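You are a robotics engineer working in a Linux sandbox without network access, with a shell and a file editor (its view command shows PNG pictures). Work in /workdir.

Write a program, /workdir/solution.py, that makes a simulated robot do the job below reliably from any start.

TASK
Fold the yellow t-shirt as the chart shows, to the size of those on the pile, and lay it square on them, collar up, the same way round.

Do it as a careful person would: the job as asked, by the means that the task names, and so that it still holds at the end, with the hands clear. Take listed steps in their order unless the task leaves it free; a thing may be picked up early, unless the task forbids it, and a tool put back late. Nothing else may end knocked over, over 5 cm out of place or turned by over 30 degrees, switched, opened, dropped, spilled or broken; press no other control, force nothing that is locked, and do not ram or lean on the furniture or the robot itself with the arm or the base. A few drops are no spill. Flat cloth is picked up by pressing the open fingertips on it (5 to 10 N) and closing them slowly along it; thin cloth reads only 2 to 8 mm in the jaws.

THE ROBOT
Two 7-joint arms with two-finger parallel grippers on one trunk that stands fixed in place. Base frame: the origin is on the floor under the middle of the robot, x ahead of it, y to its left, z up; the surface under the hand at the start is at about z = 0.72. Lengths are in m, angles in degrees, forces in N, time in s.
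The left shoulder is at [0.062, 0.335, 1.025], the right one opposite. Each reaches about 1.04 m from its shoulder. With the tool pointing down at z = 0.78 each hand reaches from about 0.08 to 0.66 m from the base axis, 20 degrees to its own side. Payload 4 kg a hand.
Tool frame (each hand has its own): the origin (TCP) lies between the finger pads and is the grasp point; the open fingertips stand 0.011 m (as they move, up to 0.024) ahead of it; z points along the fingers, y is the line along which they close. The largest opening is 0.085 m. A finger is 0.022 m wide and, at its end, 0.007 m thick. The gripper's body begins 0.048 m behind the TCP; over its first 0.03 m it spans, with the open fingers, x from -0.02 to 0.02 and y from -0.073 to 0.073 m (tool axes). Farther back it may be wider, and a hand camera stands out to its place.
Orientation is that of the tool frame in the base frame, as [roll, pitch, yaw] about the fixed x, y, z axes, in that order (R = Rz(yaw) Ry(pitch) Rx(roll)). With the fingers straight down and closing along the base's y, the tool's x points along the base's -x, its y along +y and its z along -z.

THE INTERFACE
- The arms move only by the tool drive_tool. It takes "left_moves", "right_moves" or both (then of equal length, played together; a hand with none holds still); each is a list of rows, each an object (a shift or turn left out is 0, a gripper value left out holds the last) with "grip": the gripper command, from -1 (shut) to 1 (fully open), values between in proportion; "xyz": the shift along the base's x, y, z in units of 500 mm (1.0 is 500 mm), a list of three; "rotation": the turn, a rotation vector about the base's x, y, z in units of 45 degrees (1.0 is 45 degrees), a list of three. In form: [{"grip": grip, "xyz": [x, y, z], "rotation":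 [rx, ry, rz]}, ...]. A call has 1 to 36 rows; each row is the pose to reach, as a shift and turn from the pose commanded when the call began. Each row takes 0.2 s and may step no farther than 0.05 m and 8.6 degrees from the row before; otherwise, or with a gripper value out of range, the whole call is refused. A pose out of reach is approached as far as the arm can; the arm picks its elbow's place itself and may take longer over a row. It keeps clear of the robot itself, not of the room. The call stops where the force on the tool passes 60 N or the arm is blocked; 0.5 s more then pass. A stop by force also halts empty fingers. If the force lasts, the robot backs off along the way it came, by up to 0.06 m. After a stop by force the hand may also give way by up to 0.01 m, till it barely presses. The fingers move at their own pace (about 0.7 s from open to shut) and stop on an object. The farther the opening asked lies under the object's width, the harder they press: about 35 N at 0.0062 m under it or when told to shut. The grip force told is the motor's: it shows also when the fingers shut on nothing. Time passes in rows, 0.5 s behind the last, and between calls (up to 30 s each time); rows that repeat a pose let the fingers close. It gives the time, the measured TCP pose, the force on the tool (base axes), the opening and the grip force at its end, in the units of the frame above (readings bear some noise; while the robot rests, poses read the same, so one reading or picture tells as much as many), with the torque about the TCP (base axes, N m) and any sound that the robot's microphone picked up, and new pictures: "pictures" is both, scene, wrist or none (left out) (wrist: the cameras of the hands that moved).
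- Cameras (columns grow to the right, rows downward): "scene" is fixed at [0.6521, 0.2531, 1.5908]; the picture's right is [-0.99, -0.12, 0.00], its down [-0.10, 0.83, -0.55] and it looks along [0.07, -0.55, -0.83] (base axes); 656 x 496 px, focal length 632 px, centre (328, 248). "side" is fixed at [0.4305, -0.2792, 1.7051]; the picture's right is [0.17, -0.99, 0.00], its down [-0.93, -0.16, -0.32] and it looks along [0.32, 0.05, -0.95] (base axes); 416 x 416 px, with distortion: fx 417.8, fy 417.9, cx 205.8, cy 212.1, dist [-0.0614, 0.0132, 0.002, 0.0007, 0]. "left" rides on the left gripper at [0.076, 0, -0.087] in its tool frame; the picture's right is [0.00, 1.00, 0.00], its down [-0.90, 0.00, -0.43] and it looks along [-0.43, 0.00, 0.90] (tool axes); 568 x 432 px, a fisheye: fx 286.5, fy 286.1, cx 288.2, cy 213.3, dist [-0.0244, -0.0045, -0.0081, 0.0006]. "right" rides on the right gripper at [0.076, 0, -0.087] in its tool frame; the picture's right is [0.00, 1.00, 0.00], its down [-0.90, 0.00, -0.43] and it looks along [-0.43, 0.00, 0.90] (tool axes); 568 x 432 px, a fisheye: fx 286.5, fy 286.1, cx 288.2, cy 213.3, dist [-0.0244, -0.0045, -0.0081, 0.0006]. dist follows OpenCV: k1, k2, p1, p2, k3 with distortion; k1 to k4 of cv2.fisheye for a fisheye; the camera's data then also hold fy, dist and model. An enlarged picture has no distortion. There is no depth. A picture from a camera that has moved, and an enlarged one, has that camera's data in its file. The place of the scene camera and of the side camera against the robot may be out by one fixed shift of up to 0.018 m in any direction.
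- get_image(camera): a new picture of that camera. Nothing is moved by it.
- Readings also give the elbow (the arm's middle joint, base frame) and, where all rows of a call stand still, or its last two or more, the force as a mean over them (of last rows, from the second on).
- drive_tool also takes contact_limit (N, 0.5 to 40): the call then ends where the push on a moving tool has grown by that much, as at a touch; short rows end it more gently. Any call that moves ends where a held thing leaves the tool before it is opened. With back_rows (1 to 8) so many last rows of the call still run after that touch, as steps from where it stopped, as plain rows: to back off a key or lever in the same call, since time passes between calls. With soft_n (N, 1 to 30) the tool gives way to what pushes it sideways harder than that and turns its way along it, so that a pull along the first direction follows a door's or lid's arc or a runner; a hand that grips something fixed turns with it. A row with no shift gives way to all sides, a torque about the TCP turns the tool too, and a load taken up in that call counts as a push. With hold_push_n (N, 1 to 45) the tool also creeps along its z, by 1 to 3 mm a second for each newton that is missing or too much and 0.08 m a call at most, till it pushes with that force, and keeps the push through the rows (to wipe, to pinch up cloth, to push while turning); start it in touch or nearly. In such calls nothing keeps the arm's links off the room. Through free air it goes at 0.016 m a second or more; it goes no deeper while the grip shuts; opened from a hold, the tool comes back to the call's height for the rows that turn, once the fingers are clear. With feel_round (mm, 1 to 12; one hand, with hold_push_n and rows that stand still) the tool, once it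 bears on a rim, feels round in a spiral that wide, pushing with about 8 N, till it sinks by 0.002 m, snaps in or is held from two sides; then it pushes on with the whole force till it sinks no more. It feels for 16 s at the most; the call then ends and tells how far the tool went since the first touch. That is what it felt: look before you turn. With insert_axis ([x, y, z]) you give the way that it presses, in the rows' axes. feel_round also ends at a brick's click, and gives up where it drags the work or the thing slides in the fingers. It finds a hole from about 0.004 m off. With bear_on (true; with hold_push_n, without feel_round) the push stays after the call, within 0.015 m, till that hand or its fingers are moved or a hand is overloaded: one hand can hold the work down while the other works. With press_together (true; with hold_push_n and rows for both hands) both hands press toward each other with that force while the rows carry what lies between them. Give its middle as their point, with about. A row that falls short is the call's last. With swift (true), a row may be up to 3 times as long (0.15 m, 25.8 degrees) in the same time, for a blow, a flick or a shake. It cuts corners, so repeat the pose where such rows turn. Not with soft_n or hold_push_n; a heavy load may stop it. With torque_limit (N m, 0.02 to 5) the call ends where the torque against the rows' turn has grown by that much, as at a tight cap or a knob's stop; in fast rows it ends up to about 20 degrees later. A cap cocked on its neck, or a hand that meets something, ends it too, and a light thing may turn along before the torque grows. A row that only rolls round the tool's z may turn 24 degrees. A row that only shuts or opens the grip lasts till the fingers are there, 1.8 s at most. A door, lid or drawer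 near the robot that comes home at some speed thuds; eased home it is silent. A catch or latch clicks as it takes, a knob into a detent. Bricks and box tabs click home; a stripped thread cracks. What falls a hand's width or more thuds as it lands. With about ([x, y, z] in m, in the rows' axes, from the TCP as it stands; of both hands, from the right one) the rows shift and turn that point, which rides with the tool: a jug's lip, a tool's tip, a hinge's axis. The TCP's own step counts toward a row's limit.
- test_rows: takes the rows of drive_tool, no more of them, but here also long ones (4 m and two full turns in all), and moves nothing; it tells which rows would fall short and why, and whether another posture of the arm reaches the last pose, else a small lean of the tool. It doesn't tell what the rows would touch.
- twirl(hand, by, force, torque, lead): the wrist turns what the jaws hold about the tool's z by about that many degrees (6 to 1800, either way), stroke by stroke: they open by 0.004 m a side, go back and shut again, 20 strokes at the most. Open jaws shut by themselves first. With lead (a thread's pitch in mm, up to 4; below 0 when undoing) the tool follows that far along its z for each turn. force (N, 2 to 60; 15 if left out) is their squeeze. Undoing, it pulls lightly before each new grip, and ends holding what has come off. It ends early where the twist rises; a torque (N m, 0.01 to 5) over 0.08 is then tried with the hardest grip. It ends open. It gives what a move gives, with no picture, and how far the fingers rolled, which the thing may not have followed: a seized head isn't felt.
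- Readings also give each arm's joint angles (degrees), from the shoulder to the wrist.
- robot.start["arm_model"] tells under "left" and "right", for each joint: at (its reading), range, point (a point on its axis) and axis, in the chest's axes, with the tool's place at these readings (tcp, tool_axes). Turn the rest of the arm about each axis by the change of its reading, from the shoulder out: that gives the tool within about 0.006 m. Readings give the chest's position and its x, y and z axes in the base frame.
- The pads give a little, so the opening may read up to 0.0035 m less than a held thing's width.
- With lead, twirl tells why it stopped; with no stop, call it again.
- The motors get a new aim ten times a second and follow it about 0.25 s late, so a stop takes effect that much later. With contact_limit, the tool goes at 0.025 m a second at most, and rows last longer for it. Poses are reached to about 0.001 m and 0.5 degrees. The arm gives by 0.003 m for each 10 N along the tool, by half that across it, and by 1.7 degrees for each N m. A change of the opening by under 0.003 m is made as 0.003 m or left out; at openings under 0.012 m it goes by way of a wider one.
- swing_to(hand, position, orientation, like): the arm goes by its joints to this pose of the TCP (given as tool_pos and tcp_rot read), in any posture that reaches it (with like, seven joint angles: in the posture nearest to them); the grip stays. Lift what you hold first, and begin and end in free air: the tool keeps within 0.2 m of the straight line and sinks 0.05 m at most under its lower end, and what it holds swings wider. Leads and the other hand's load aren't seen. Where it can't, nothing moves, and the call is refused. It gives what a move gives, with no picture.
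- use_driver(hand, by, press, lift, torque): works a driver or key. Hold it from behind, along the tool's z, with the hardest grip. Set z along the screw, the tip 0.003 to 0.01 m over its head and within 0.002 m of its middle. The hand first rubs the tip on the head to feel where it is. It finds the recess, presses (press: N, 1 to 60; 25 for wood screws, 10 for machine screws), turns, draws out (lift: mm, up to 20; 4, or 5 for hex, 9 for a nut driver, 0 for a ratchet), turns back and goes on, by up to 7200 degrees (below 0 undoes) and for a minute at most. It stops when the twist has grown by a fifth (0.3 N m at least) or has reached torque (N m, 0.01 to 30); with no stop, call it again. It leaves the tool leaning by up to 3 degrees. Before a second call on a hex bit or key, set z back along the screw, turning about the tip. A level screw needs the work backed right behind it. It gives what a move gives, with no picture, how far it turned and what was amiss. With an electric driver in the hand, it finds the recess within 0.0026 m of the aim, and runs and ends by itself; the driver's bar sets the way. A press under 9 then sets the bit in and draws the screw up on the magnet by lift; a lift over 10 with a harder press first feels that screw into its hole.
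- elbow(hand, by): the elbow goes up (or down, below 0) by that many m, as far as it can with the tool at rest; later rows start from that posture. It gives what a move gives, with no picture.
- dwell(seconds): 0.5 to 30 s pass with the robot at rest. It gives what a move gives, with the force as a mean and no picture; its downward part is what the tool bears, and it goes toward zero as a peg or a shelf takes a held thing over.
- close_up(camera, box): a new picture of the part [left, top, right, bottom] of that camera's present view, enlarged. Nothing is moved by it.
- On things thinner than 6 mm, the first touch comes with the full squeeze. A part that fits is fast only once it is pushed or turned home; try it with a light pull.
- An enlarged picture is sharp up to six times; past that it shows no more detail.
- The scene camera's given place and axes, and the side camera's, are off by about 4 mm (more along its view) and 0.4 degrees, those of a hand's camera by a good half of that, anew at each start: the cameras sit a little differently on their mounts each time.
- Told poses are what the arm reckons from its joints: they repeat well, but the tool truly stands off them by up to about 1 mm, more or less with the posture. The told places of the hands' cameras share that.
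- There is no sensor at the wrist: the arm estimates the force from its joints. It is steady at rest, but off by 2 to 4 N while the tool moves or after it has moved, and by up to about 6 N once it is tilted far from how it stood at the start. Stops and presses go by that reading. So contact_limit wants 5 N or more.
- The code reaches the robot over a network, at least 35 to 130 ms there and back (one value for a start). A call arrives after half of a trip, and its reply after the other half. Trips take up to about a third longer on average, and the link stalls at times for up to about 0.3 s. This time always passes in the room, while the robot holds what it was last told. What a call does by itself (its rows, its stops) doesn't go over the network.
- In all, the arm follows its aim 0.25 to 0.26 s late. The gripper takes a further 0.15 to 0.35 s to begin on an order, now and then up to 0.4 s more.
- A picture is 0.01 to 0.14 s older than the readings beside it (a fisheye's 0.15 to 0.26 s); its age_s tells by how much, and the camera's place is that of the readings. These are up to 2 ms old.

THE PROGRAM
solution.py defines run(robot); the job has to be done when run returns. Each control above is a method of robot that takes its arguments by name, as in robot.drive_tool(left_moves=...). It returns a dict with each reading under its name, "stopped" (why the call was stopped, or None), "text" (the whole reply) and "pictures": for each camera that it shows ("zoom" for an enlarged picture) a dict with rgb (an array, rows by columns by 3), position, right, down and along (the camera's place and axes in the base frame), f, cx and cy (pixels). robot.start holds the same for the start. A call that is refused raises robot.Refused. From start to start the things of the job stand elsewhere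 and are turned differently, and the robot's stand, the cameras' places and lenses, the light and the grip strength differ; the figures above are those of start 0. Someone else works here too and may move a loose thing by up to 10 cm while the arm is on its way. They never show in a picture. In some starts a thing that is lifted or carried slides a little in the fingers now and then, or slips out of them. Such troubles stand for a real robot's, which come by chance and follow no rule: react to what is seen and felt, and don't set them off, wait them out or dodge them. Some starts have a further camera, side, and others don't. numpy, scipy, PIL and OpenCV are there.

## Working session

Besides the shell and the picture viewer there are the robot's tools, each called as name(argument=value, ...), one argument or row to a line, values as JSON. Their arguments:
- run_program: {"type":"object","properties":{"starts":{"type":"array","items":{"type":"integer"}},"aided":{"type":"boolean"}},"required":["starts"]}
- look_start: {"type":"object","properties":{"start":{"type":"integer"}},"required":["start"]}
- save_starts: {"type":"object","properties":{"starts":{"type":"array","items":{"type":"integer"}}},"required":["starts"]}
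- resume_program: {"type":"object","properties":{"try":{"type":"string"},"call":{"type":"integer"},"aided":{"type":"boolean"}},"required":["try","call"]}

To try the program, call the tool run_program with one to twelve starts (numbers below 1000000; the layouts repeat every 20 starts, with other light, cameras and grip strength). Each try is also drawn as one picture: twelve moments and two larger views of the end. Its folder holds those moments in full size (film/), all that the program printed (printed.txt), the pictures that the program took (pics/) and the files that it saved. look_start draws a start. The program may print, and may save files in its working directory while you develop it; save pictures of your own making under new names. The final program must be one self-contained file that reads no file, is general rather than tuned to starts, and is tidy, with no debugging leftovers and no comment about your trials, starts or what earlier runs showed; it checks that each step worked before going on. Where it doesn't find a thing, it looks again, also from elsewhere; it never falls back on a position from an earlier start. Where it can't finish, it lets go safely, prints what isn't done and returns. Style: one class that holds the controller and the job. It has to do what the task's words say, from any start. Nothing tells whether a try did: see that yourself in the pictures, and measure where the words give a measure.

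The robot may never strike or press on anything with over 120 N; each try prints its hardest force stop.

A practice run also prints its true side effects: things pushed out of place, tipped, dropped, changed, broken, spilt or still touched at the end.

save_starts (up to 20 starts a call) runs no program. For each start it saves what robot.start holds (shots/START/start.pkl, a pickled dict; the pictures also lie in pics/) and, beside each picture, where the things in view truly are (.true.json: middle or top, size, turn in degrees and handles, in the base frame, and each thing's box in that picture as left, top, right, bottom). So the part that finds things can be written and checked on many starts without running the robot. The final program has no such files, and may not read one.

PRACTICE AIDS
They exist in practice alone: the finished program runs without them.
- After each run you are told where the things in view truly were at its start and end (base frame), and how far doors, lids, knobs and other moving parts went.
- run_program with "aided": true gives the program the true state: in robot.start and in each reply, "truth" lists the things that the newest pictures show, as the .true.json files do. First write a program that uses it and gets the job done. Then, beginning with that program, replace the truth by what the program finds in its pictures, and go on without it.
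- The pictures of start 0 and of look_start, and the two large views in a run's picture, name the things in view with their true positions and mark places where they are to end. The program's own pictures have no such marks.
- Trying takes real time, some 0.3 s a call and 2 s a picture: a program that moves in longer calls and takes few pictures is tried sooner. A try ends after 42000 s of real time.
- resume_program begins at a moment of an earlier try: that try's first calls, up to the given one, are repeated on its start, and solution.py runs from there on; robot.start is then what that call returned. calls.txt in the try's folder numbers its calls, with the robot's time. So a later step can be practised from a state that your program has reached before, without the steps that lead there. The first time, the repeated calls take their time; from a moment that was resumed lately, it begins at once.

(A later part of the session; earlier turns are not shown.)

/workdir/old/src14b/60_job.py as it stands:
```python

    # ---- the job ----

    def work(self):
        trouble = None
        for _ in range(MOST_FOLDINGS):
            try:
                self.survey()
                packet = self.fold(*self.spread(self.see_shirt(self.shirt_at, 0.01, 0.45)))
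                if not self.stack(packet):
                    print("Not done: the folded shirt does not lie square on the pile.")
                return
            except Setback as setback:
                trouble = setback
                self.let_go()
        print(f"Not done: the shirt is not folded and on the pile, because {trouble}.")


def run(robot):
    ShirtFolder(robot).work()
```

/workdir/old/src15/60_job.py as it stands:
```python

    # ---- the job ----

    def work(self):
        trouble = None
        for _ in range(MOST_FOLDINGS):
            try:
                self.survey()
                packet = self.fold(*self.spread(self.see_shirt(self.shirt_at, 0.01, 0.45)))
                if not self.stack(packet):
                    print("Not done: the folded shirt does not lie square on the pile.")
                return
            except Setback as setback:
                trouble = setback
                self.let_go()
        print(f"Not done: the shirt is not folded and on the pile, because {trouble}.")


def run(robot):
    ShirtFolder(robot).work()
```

View /tmp/a.png

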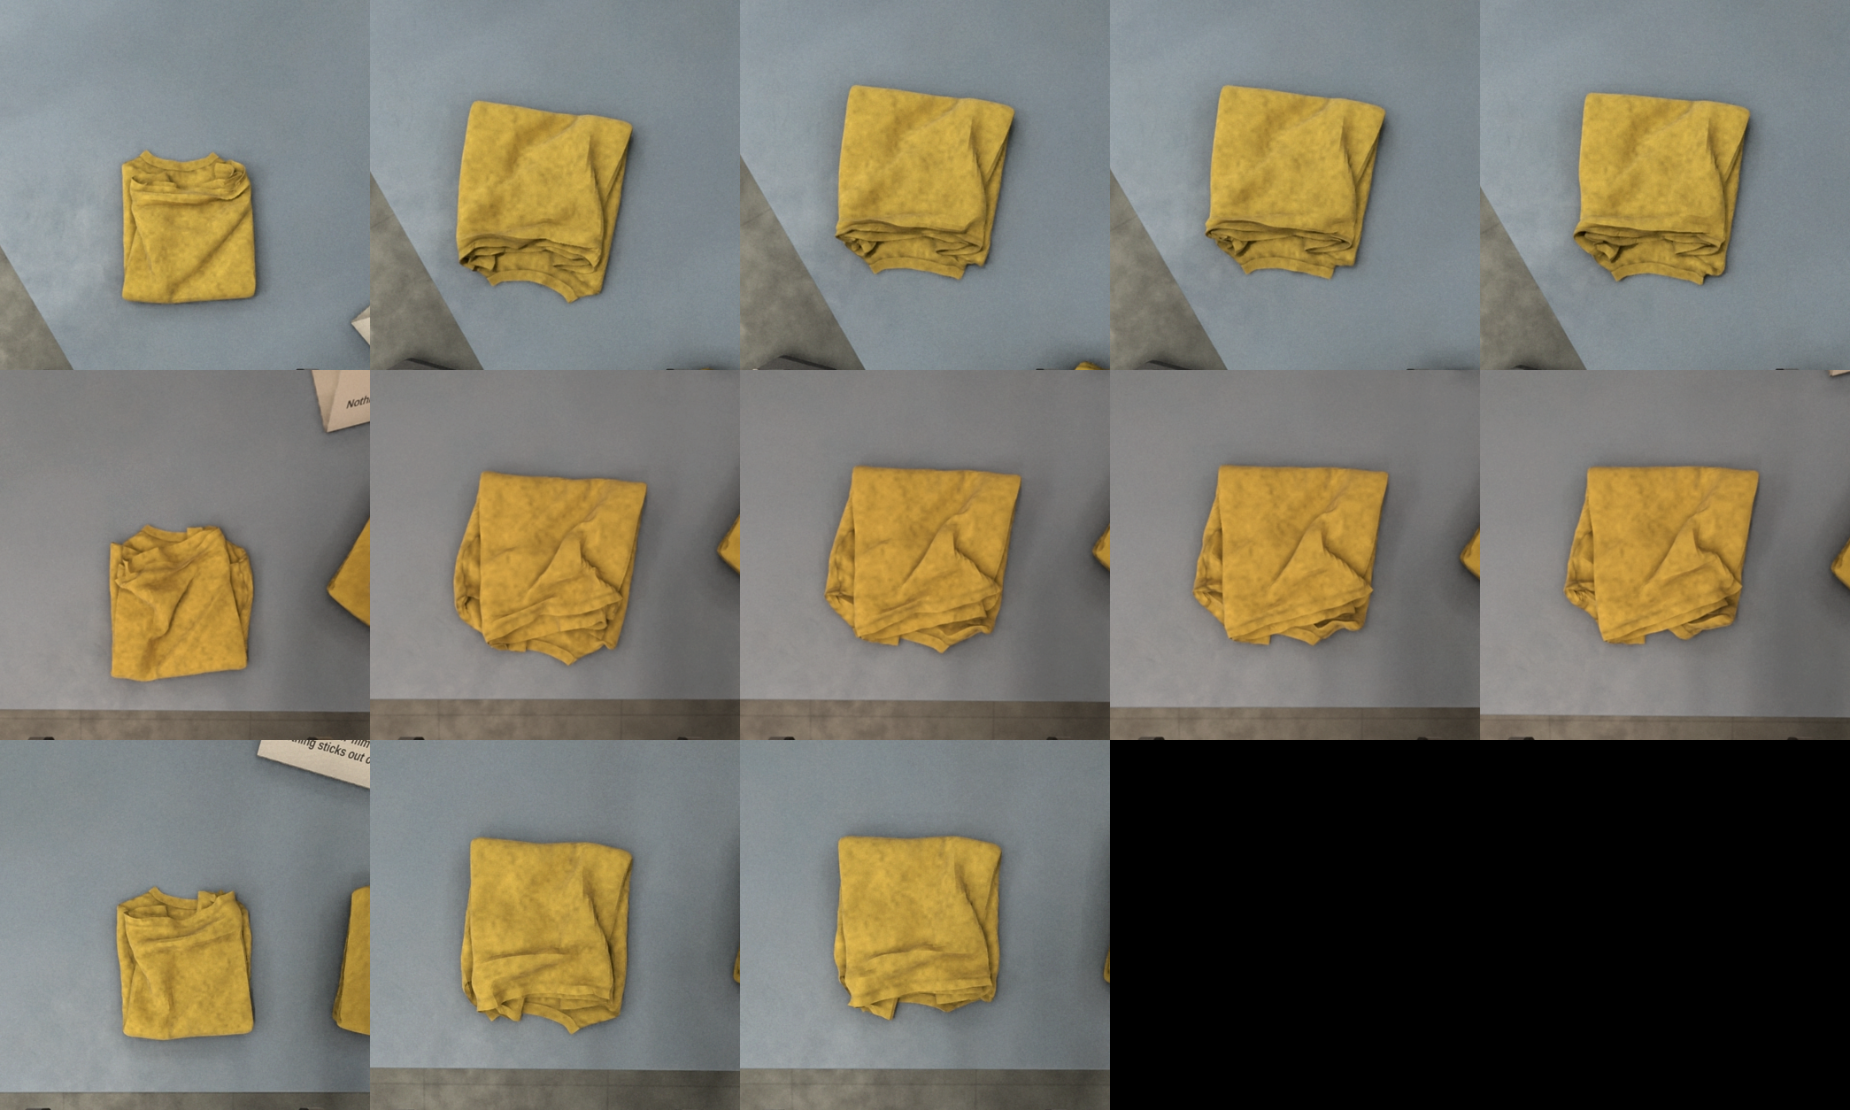

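```bash
cd /workdir; ls; wc -l src/*; cat src/00_head.py
```

```text
dev
old
pics
runs
shots
solution.py
src
start0
  225 src/00_head.py
  291 src/10_vision.py
  121 src/20_motion.py
   77 src/30_survey.py
  284 src/40_spread.py
  278 src/50_fold.py
   23 src/60_job.py
 1299 total
"""Spread a crumpled t-shirt, fold it as the chart shows and lay it on the pile."""
import itertools
import math
from collections import namedtuple

import cv2
import numpy as np
from scipy import ndimage, optimize
from scipy.spatial.transform import Rotation

TABLE_Z = 0.72
HANDS = ("left", "right")
SIDE = {"left": 1, "right": -1}
OTHER = {"left": "right", "right": "left"}
SHOULDER = {"left": np.array([0.06, 0.33, 1.025]), "right": np.array([0.06, -0.33, 1.025])}
UPPER_ARM, FOREARM, WRIST_TO_TIP = 0.4208, 0.3143, 0.3333
CAMERA_ON_TOOL = np.array([0.076, 0.0, -0.087])
CAMERA_TILT = 25.4
WIDE = 0.085
PRESS = 0.0007
UP = np.array([0.0, 0.0, 1.0])

PILE_SIZE = (0.229, 0.189)
PILE_HEIGHT = 0.041
# The left half of a folded shirt's outline, as (toward the collar, to the left) from its middle.
FOLDED = np.array([(-0.112, 0), (-0.108, 0.083), (0.092, 0.093), (0.101, 0.065), (0.114, 0.048), (0.102, 0)])
SHIRT_LENGTH = 0.447
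SHIRT_HALF = 0.155
SLEEVE_TIP = (0.338, 0.26)
HANG_HEIGHT = 0.48
CREASE = 0.092
# How far from the middle the hands aim each side's crease, at the hem and at the sleeve; and the hem's from the collar.
SIDE_CREASES = {-1: (0.091, 0.100), 1: (0.084, 0.091)}
HEM_CREASE = 0.235
HANG = 0.155
MOST_LAYS = 14
MOST_FOLDINGS = 4
# The left half of the flat shirt's body, as (from the hem, from the middle): hem, armpit, shoulder, collar.
BODY = np.array([(0, 0), (0, SHIRT_HALF), (0.262, SHIRT_HALF), (0.398, 0.13), (0.432, 0.055), (SHIRT_LENGTH, 0.045), (0.436, 0)])
SHIRT = np.vstack([BODY[:3], [(0.25, 0.22), SLEEVE_TIP], BODY[3:]])
PRINT_AT = (0.305, 0.02)

# A hand's pose: the point between its fingertips; the heading of its camera when it stands upright; its slant
# (where the fingers point, as a level vector in degrees); its opening; the longest step of a row on the way there.
Pose = namedtuple("Pose", "tip facing slant width step", defaults=(0.045,))
SLANTS = np.array([(x, y) for x in range(-99, 100, 3) for y in range(-99, 100, 3) if x * x + y * y <= 100 ** 2], float)

# The table seen from straight above, as masks on a grid whose cell [i, j] lies at origin + res * (i, j).
View = namedtuple("View", "origin res seen table cloth ink")
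# The shirt in such a view: its mask, the places of the mask's cells, its area and the place of its print, if that shows.
Sight = namedtuple("Sight", "view mask points area ink")
# A folded shirt: the rectangle that it fills, and the places (ahead, left) of its cells in that rectangle's frame.
Box = namedtuple("Box", "frame length width points")

# A way of spreading the shirt by two corners: how far in from their tips they are pinched and how far the inner finger
# draws; how far the hands turn toward each other, and part as they let go; half their greatest distance; where in the
# lane the near end comes to lie; whether the hands lay the shirt away from the robot; and how far they first swing it out.
Style = namedtuple("Style", "inset draw toe_in splay widest near away swing")
BY_HEAP = Style(0.018, 0.020, 20, 0, 0.20, 0.05, False, 0)
BY_CORNERS = Style(0.013, 0.016, 20, 0, 0.21, 0.02, False, 0)
BY_TOP = Style(0.013, 0.016, 20, 0, 0.21, -0.10, True, 0)
BY_HEM = Style(0.016, 0.012, 0, 40, 0.17, 0.032, False, 0.144)

# Ways of letting go, as rows of (way onward, rise, opening): one strokes the cloth's edge down, one lets it drop.
STROKE = ((0.002, 0, 0.028), (0.004, 0, 0.028), (0.006, 0, 0.028), (0.02, 0.001, 0.028), (0.04, 0.004, 0.028), (0.045, 0.04, 0.028))
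DROP = ((0.002, 0, 0.02), (0.004, 0, 0.02), (0.007, 0, 0.02), (0.016, 0.002, 0.036), (0.024, 0.008, 0.05), (0.028, 0.045, 0.05))
LONG_DROP = ((0.002, 0, 0.022), (0.004, 0, 0.022), (0.008, 0, 0.022), (0.02, 0.002, 0.044), (0.032, 0.008, 0.066), (0.036, 0.05, 0.066))


class Setback(Exception):
    """A step did not work; the shirt has to be looked at afresh."""


class Miss(Setback):
    """The fingers closed without the cloth, which still lies much as it did."""


class OutOfReach(Setback):
    """No pose was found for a step, so nothing has moved."""


def first_possible(plan, choices):
    """The plan for the first of these choices that is within reach."""
    for choice in choices[:-1]:
        try:
            return plan(choice)
        except OutOfReach:
            continue
    return plan(choices[-1])


def unit(v):
    v = np.asarray(v, float)
    return v / np.linalg.norm(v)


def along(angle):
    return np.array([math.cos(math.radians(angle)), math.sin(math.radians(angle))])


def angle_of(v):
    return math.degrees(math.atan2(v[1], v[0]))


def wrap(angle):
    return (angle + 180) % 360 - 180


def left_of(v):
    return np.array([-v[1], v[0]])


def place(frame, s, t=0.0):
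    """The point s ahead and t to the left in a frame (x, y, heading)."""
    ahead = along(frame[2])
    return np.asarray(frame[:2]) + np.multiply.outer(s, ahead) + np.multiply.outer(t, left_of(ahead))


def local(frame, points):
    """Points as (ahead, left) in a frame."""
    ahead = along(frame[2])
    return (np.asarray(points) - frame[:2]) @ np.column_stack([ahead, left_of(ahead)])


def above(xy, height):
    return np.array([xy[0], xy[1], TABLE_Z + height])


def rotation_of(pose):
    slant = Rotation.from_rotvec([pose.slant[1], -pose.slant[0], 0], degrees=True)
    return slant * Rotation.from_euler("ZX", [pose.facing, 180], degrees=True)


def finger_lead(width):
    """How far the fingertips stand ahead of the TCP at this opening."""
    return float(np.interp(width, [0, 0.02, 0.04, 0.06, WIDE], [0.0239, 0.0237, 0.0225, 0.0188, 0.011]))


def tcp_of(pose):
    return pose.tip - rotation_of(pose).apply(UP) * finger_lead(pose.width)


def shifted(pose, by, **changes):
    return pose._replace(tip=pose.tip + by, **changes)


def blend(a, b, f):
    return Pose(*(start + (end - start) * f for start, end in zip(a, b)))


def height_of(pose):
    """How high the fingers' lowest corner is."""
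    return pose.tip[2] - TABLE_Z - np.abs(rotation_of(pose).as_matrix()[2, :2]) @ [0.011, pose.width / 2 + 0.007]


def resting(pose, xy, height, **changes):
    """The pose with the middle of the fingers over xy and their lowest corner this high."""
    pose = pose._replace(tip=above(xy, 0), **changes)
    return shifted(pose, UP * (height - height_of(pose)))


def bearing(hand, point):
    return angle_of(np.asarray(point)[:2] - SHOULDER[hand][:2])


def distance(hand, points):
    return np.linalg.norm(np.asarray(points)[..., :2] - SHOULDER[hand][:2], axis=-1)


def arm_axis(hand, tip, slants):
    """For each slant, points along the arm with its elbow up, the wrist's distance from the shoulder, and the points' radii."""
    tilt = np.radians(np.linalg.norm(slants, axis=-1, keepdims=True))
    fingers = np.hstack([np.radians(slants) * np.sinc(tilt / math.pi), -np.cos(tilt)])
    wrist = tip - fingers * WRIST_TO_TIP
    span = np.linalg.norm(wrist - SHOULDER[hand], axis=1, keepdims=True)
    ahead = (wrist - SHOULDER[hand]) / span
    upward = UP - ahead * ahead[:, 2:]
    cosine = np.clip((UPPER_ARM ** 2 + span ** 2 - FOREARM ** 2) / (2 * UPPER_ARM * span), -1, 1)
    elbow = SHOULDER[hand] + UPPER_ARM * (cosine * ahead + np.sqrt(1 - cosine ** 2) * upward / np.linalg.norm(upward, axis=1, keepdims=True))
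    points = [SHOULDER[hand] + (elbow - SHOULDER[hand]) * f for f in (0, 0.6, 0.8)]
    points += [elbow + (wrist - elbow) * f for f in (0, 0.25, 0.5, 0.75)]
    points += [tip - fingers * back for back in (WRIST_TO_TIP, 0.26, 0.19, 0.12, 0.06)]
    return np.stack(points, 1), span[:, 0], np.array([0.06] * 10 + [0.072, 0.04])


def strain(hand, tip, slants, other=None):
    """For each slant, how much the arm minds it at this point, beside the other hand's pose; infinite where it can't."""
    points, span, radii = arm_axis(hand, tip, slants)
    cost = np.where((span > 0.3) & (span < 0.726), 600 * np.maximum(span - 0.69, 0) + 300 * np.maximum(0.38 - span, 0), np.inf)
    if other:
        apart = np.linalg.norm(points[:, :, None] - arm_axis(OTHER[hand], other.tip, other.slant[None])[0][0], axis=-1)
        gap = (apart - radii - radii[:, None]).min((1, 2))
        cost += np.where(gap > 0, 800 * np.maximum(0.035 - gap, 0), np.inf)
    return cost


def reach(hand, xy, height, facing, slant, most=66, step=0.045, other=None):
    """A shut hand's pose over xy within the arm's reach, with a slant as near to this one as can be."""
    slants = SLANTS[np.linalg.norm(SLANTS, axis=1) <= most]
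    cost = strain(hand, above(xy, height + 0.008), slants, other) + np.linalg.norm(slants - slant, axis=1)
    if np.isinf(cost.min()):
        raise OutOfReach(f"the {hand} hand does not reach {np.round(xy, 2)}")
    return resting(Pose(None, facing, slants[np.argmin(cost)], 0.0, step), xy, height)


def far_first(spots):
    """The hands, beginning with the one that has to stretch more."""
    return sorted(spots, key=lambda hand: -distance(hand, spots[hand]))


def reach_together(wishes, most=66, step=0.045):
    """Poses for the hands' wishes (xy, height, facing, slant); the nearer hand makes way for the farther one."""
    poses = {}
    for hand in far_first({hand: wish[0] for hand, wish in wishes.items()}):
        poses[hand] = reach(hand, *wishes[hand], most, step, poses.get(OTHER[hand]))
    return poses


def gripper_points(pose):
    """Points on the outside of a gripper with its camera."""
    back = np.arange(0, 0.15, 0.012)
    half = np.interp(back, [0, 0.04, 0.065, 0.10, 0.15], [pose.width / 2 + 0.007, pose.width / 2 + 0.025, 0.072, 0.072, 0.045])
    thick = np.interp(back, [0.05, 0.07, 0.10, 0.12], [0.012, 0.022, 0.022, 0.045])
    points = [np.column_stack([x * thick, y * half, -back]) for x in (-1, 1) for y in (-1, -0.5, 0, 0.5, 1)]
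    return pose.tip + rotation_of(pose).apply(np.vstack([*points, [(0.10, y, -0.10) for y in (-0.03, 0, 0.03)]]))
```

```bash
cd /workdir; cat src/50_fold.py src/60_job.py
```

```text
    # ---- folding ----

    def arch(self, starts, goals, lies):
        """The hands' ways in an arch to these goals and heights, and their ways for letting go there."""
        ways = {hand: goals[hand] - starts[hand].tip[:2] for hand in goals}
        count = 2 * max(4, *(math.ceil(np.linalg.norm(way) / 0.052) for way in ways.values()))
        last = reach_together({hand: (goals[hand], lies[hand], start.facing, start.slant) for hand, start in starts.items()})
        pairs = [reach_together({hand: (start.tip[:2] + ways[hand] * (1 - math.cos(math.pi * f)) / 2,
                                        max(height_of(start), 0) * (1 - f) + lies[hand] * f + 0.4 * np.linalg.norm(ways[hand]) * math.sin(math.pi * f),
                                        start.facing, start.slant + (last[hand].slant - start.slant) * f)
                                 for hand, start in starts.items()}, 80) for f in np.linspace(0, 1, count + 1)[1:]]
        releases = {}
        for hand in far_first(goals):
            releases[hand] = self.letting_go(hand, pairs[-1][hand], unit(ways[hand]), DROP, releases.get(OTHER[hand], [None])[-1])
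        return {hand: [self.over_pile(pair[hand]) for pair in pairs] for hand in goals}, releases

    def carry_over(self, paths, releases):
        self.go(paths)
        self.check_holds(paths)
        self.go(releases)

    @staticmethod
    def loose_ends(outline, side):
        """The hem's corner and the sleeve's end, as (s, |t|), where they lie outside this side's crease."""
        outside = outline[side * outline[:, 1] > CREASE + 0.024]
        ends = []
        if (outside[:, 0] < 0.12).any():
            s = outside[:, 0].min() + 0.018
            ends.append((s, outermost(outline, s + 0.01, side)))
        sleeve = outside[outside[:, 0] > 0.23]
        if len(sleeve):
            cuff = sleeve[side * sleeve[:, 1] > (side * sleeve[:, 1]).max() - 0.02, 0]
            s = max(cuff.max() - 0.016, cuff.mean())
            ends.append((s, outermost(outline, s, side)))
        return ends

    def plan_side(self, frame, side, lie, ends, bite):
        """The pinches and ways, with the least slant of the hands, that lay these loose ends over onto the back."""
        plans = []
        for hands in (HANDS, HANDS[::-1]):
            wishes, goals, lies = {}, {}, {}
            for hand, (s, t) in zip(hands, ends):
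                at_hem = s < 0.2
                wishes[hand] = place(frame, s, side * (t - bite)), frame[2] + side * 90, frame[2], 20 if at_hem else 10
                crease = SIDE_CREASES[side][not at_hem]
                goals[hand] = place(frame, s, side * (2 * crease - t + min(bite, t - crease - 0.01)))
                lies[hand] = 0.008 if at_hem else lie
            try:
                grips = self.straddles(wishes, turns=32)
                ways = self.arch({hand: grip[1] for hand, grip in grips.items()}, goals, lies)
            except OutOfReach:
                continue
            if len(ends) == 1 or all(np.linalg.norm(grip[0].slant) < 57 for grip in grips.values()):
                plans.append((sum(np.linalg.norm(way[i].slant) ** 2 for way in ways[0].values() for i in (0, -1)), grips, ways))
        if not plans:
            raise OutOfReach("the hands do not reach a side of the shirt")
        return min(plans, key=lambda plan: plan[0])[1:]

    def fold_side(self, frame, shirt, side, lie):
        """Take one side by its sleeve and its hem, and lay it over onto the back."""
        misses = 0
        for _ in range(6):
            ends = self.loose_ends(local(frame, shirt.points), side)
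            if not ends:
                return shirt
            shares = [ends[-1:]] if misses else [ends, ends[-1:]]
            choices = [(share, bite + 0.005 * misses) for share in shares for bite in (0.022, 0.03)]
            grips, ways = first_possible(lambda choice: self.plan_side(frame, side, lie, *choice), choices)
            try:
                self.pinch(grips)
                self.carry_over(*ways)
            except Miss:
                misses += 1
            except Setback:
                self.let_go()
            shirt = self.see_shirt(thick=0.007)
        raise Setback("a side would not stay folded")

    def fold_sides(self, frame, shirt):
        """Fold both sides in; gives the strip's box."""
        shirt = self.fold_side(frame, shirt, -1, 0.012)
        shirt = self.fold_side(fit_shirt(shirt, frame[2], (1,))[0], shirt, 1, 0.016)
        strip = fit_box(shirt.points, frame[2])
        self.check_strip(strip, shirt)
        return strip

    @staticmethod
    def check_strip(strip, shirt):
        if abs(strip.width - 0.184) > 0.022 or strip.length < 0.34 or shirt.ink is not None:
            raise Setback("the sides are not folded to the pile's width")

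    def end_grips(self, frame, outline, s, far, thick):
        """Pinches at this station across the folded shirt's near end, with the hands leaning apart and the far one's camera on top."""
        width = min(WIDE, s - min(end_of(outline, t, -1) for t in np.linspace(-0.08, 0.08, 9)) + 0.018)

        def grips(inset):
            spots = {hand: place(frame, s, side * (outermost(outline, s + 0.01, side) - inset)) for hand, side in SIDE.items()}
            return self.straddles({hand: (spots[hand], frame[2] + 180, frame[2] - SIDE[far] * 90, 26 if hand == far else -14) for hand in HANDS},
                                  thick=thick, width=width, turns=24)

        return first_possible(grips, (0.019, 0.028))

    def collar_end(self, frame, top):
        """Where the middle of the strip's collar end lies, seen from a hand that holds the hem up over it."""
        expected = place(frame, top)
        hand = far_first({hand: self.aim[hand].tip for hand in HANDS})[0]
        outline = local(frame, self.shirt_in(self.picture(hand), expected, 0.008).points)
        ahead = outline[np.abs(outline[:, 1]) < 0.06, 0].max(initial=-1)
        chest = outline[np.abs(outline[:, 0] - ahead + 0.08) < 0.04, 1]
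        if abs(ahead - top) > 0.04 or abs(np.ptp(chest) - 2 * CREASE) > 0.035:
            return expected
        return place(frame, ahead, np.mean(np.percentile(chest, [3, 97])))

    def fold_hem(self, strip, bite, pull=0.17):
        """Draw the strip a little toward the robot by its hem, and lay the hem up to the collar."""
        frame, outline = strip.frame, strip.points
        top = outline[np.abs(outline[:, 1]) < 0.06, 0].max() - pull
        s = max(end_of(outline, t, -1) for t in (-0.065, 0.065)) + bite
        far = far_first({hand: place(frame, s, side * CREASE) for hand, side in SIDE.items()})[0]
        grips = self.end_grips(frame, outline, s, far, 0.004)

        def drawn(share):
            back = share * pull * along(frame[2])
            poses = reach_together({hand: (shut.tip[:2] - back, 0.02, shut.facing, shut.slant) for hand, (_, shut) in grips.items()}, step=0.025)
            return {hand: self.over_pile(pose) for hand, pose in poses.items()}

        def ways(collar):
            left, right = (starts[hand].tip[:2] for hand in HANDS)
            length = collar - (left + right) / 2
            goals = {hand: place((*collar, angle_of(length)), np.linalg.norm(length) - 2 * HEM_CREASE, side * np.linalg.norm(left - right) / 2)
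                     for hand, side in SIDE.items()}
            return self.arch(starts, goals, dict.fromkeys(HANDS, 0.02))

        starts = drawn(1)
        rise = {hand: [drawn(0.3)[hand], drawn(0.6)[hand], starts[hand], *path[:len(path) // 2]] for hand, path in ways(place(frame, top))[0].items()}
        self.pinch(grips, 6)
        self.go(rise)
        seen = self.collar_end(frame, top)
        paths, releases = first_possible(ways, [seen, (seen + place(frame, top)) / 2, place(frame, top)])
        self.carry_over({hand: path[len(path) // 2:] for hand, path in paths.items()}, releases)

    @staticmethod
    def check_packet(packet):
        sticking_out = overhang(packet) - (0, 0, 0.018, 0)
        if abs(packet.length - 0.217) > 0.02 or abs(packet.width - 0.186) > 0.021 or sticking_out.max() > 0.015:
            raise Setback("the shirt is not folded square and to the pile's size")

    def fold(self, frame, shirt):
        """Fold the shirt that lies spread in this frame; gives the packet's box."""
        strip = self.fold_sides(frame, shirt)
        for bite in (0.03, 0.036, 0.042):
            try:
                self.fold_hem(strip, bite)
            except Miss:
                strip = fit_box(self.see_shirt(thick=0.007).points, strip.frame[2])
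                continue
            packet = fit_box(self.see_shirt(thick=0.012).points, strip.frame[2])
            self.check_packet(packet)
            return packet
        raise Setback("the hem could not be picked up")

    # ---- turning it over onto the pile ----

    def turning_place(self):
        """The frame for the packet, collar toward the robot, at which both hands best reach its near corners."""
        middles = place(self.lane, *(grid.ravel() for grid in np.meshgrid(np.arange(0.08, 0.25, 0.01), np.arange(-0.12, 0.13, 0.01))))
        cramped = np.maximum(0.18 - self.from_pile(middles), 0) + np.maximum(0.165 - local(self.edge, middles)[:, 0], 0)
        best = (np.inf,)
        for heading in range(-30, 31, 5):
            corners = [middles + place((0, 0, heading), -0.14, side * 0.09) for side in (1, -1)]
            wrists = [distance(hand, middles + place((0, 0, heading), -0.07, side * 0.24)) for hand, side in SIDE.items()]
            grippers = [self.from_pile(middles + place((0, 0, heading), -0.09, side * 0.16)) for side in (1, -1)]
            tight = np.maximum(0.06 - np.min(grippers, 0), 0) + np.maximum(0.02 - np.min([local(self.edge, c)[:, 0] for c in corners], 0), 0)
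            cost = np.max(wrists, 0) + 0.03 * (heading / 30) ** 2 + 10 * (cramped + tight)
            if cost.min() < best[0]:
                best = (cost.min(), np.append(middles[np.argmin(cost)], heading + 180))
        return best[1]

    def turn_round(self, packet):
        """Bring the packet's collar round toward the robot."""
        goal = self.turning_place()
        for _ in range(3):
            self.slide(packet.frame, goal, 0.028)
            packet = self.see_packet(goal)
            if abs(wrap(packet.frame[2] - goal[2])) < 16 and np.linalg.norm(packet.frame[:2] - goal[:2]) < 0.03:
                break
        return packet

    def see_packet(self, frame):
        packet = fit_box(self.see_shirt(frame[:2], 0.012, 0.45).points, frame[2])
        self.check_packet(packet)
        return packet

    def plan_transfer(self, packet, deeper):
        """The pinches at the packet's open end, and the ways that hang it up, draw it face up onto the pile, and let go."""
        ahead = np.append(packet.frame[:2], wrap(packet.frame[2] + 180))
        outline = -packet.points
        fold = np.mean([end_of(outline, t, 1) for t in (-0.055, 0.055)])
        far = max(HANDS, key=lambda hand: max(distance(hand, place(frame, s, SIDE[hand] * 0.07)) for frame, s in ((ahead, -0.05), (self.pile, 0.05))))
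        grips = self.end_grips(ahead, outline, fold - HANG + deeper, far, 0.008)
        held = {hand: local(ahead, grips[hand][1].tip[:2]) for hand in HANDS}
        hang = {hand: fold - held[hand][0] for hand in HANDS}
        middle = np.mean([side * outermost(outline, s, side) for side in (1, -1) for s in (-0.06, 0, 0.06)])
        start, end = -PILE_SIZE[0] / 2 - 0.012, -PILE_SIZE[0] / 2 + 0.003

        def pose(hand, frame, s, height, tilt, other, step):
            inward = np.clip(-SIDE[hand] * local((0, 0, ahead[2]), grips[hand][1].slant)[1], 14, 26)
            return reach(hand, place(frame, s, held[hand][1] - middle * (frame is not ahead)), height, grips[hand][1].facing + frame[2] - ahead[2],
                         place((0, 0, frame[2]), tilt, -SIDE[hand] * inward), 100, step, other)

        def both(frame, s, height, tilt=0, step=0.03):
            poses = {}
            for hand in far_first({hand: place(frame, s(hand), held[hand][1]) for hand in HANDS}):
                poses[hand] = pose(hand, frame, s(hand), height(hand), tilt, poses.get(OTHER[hand]), step)
            return poses

        def top(hand):
            return PILE_HEIGHT + hang[hand] + 0.035

        lift = [both(ahead, lambda hand: held[hand][0] + on * hang[hand], lambda hand: up * top(hand), step=step)
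                for on, up, step in ((0.08, 0.2, 0.02), (0.45, 0.62, 0.03), (0.75, 1, 0.03))]
        lift += [both(frame, lambda hand: s, top) for frame, s in (((ahead + self.pile) / 2, -0.04), (self.pile, start))]
        descent = [both(self.pile, lambda hand: start, lambda hand: PILE_HEIGHT + hang[hand] + 0.005)]
        for f in np.linspace(0, 1, 11)[1:]:
            poses = dict(descent[-1])
            for hand in far_first({hand: poses[hand].tip for hand in HANDS}):
                s = start + (end + hang[hand] - start) * (f + 0.17 * math.sin(math.pi * f))
                try:
                    next_pose = pose(hand, self.pile, s, PILE_HEIGHT + 0.016 + (hang[hand] - 0.011) * (1 - f), -10 * f, poses[OTHER[hand]], 0.03)
                except OutOfReach:
                    continue
                if self.clear_of_pile(next_pose, 0.011) and gripper_points(next_pose)[:, 2].min() > TABLE_Z + 0.015:
                    poses[hand] = next_pose
            descent.append(poses)
        releases = {hand: first_possible(lambda share: self.letting_go(hand, descent[-1][hand], share * along(self.pile[2]), LONG_DROP), (1, 0.5, 0))
                    for hand in HANDS}
        return grips, lift, descent, releases

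    def turn_over(self, packet):
        """Take the packet, which lies face down with its collar toward the robot, onto the pile."""
        for deeper in (0, 0.008, 0.016):
            grips, lift, descent, releases = self.plan_transfer(packet, deeper)
            try:
                self.pinch(grips, 7, 0.0053)
            except Miss:
                packet = self.see_packet(packet.frame)
                continue
            self.go_pairs(*lift)
            self.carry_over({hand: [pair[hand] for pair in descent] for hand in HANDS}, releases)
            return
        raise Setback("the folded shirt could not be picked up")

    def see_stack(self):
        """The pile with the shirt on it, and the heights of its surface."""
        hand = self.nearest_hand(self.pile)
        heading = bearing(hand, self.pile)
        pictures = [self.look_from(hand, place((*self.pile[:2], heading), -0.06, t), 0.40, heading, 0) for t in (0.09, -0.09)]
        pictures.append(self.see_pile())
        view = top_view(pictures[-1], self.pile[:2], 0.2, 0.002, PILE_HEIGHT + 0.01)
        return sight_of(view, view.cloth | view.ink), relief(pictures, view)

    def lies_square(self, stack, heights):
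        standing_out = overhang(Box(self.pile, *PILE_SIZE, local(self.pile, stack.points)))
        return stack.ink is not None and standing_out.max() < 0.018

    def take_off(self, stack, heights):
        """Take the shirt off the pile again, by the part nearest to a shoulder."""
        hand = self.nearest_hand(self.pile)
        spots = cells_of(stack.view, morph(stack.mask & (heights > PILE_HEIGHT + 0.008), cv2.MORPH_ERODE, 0.022 / stack.view.res))
        if len(spots):
            self.lay_across(spots[np.argmax(local(self.pile, spots) @ (1, SIDE[hand]))], heights[stack.mask].max())

    def stack(self, packet):
        packet = self.turn_round(packet)
        self.find_pile_again()
        self.turn_over(packet)
        return self.see_stack()

    # ---- the job ----

    def work(self):
        trouble = None
        for tries_left in reversed(range(MOST_FOLDINGS)):
            try:
                self.survey()
                packet = self.fold(*self.spread(self.see_shirt(self.shirt_at, 0.01, 0.45)))
                stack = self.stack(packet)
                if self.lies_square(*stack):
                    return
                trouble = "it does not lie square on the pile"
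                if tries_left:
                    self.take_off(*stack)
            except Setback as setback:
                trouble = setback
                self.let_go()
        print(f"Not done: the shirt is not folded neatly onto the pile, because {trouble}.")


def run(robot):
    ShirtFolder(robot).work()
```

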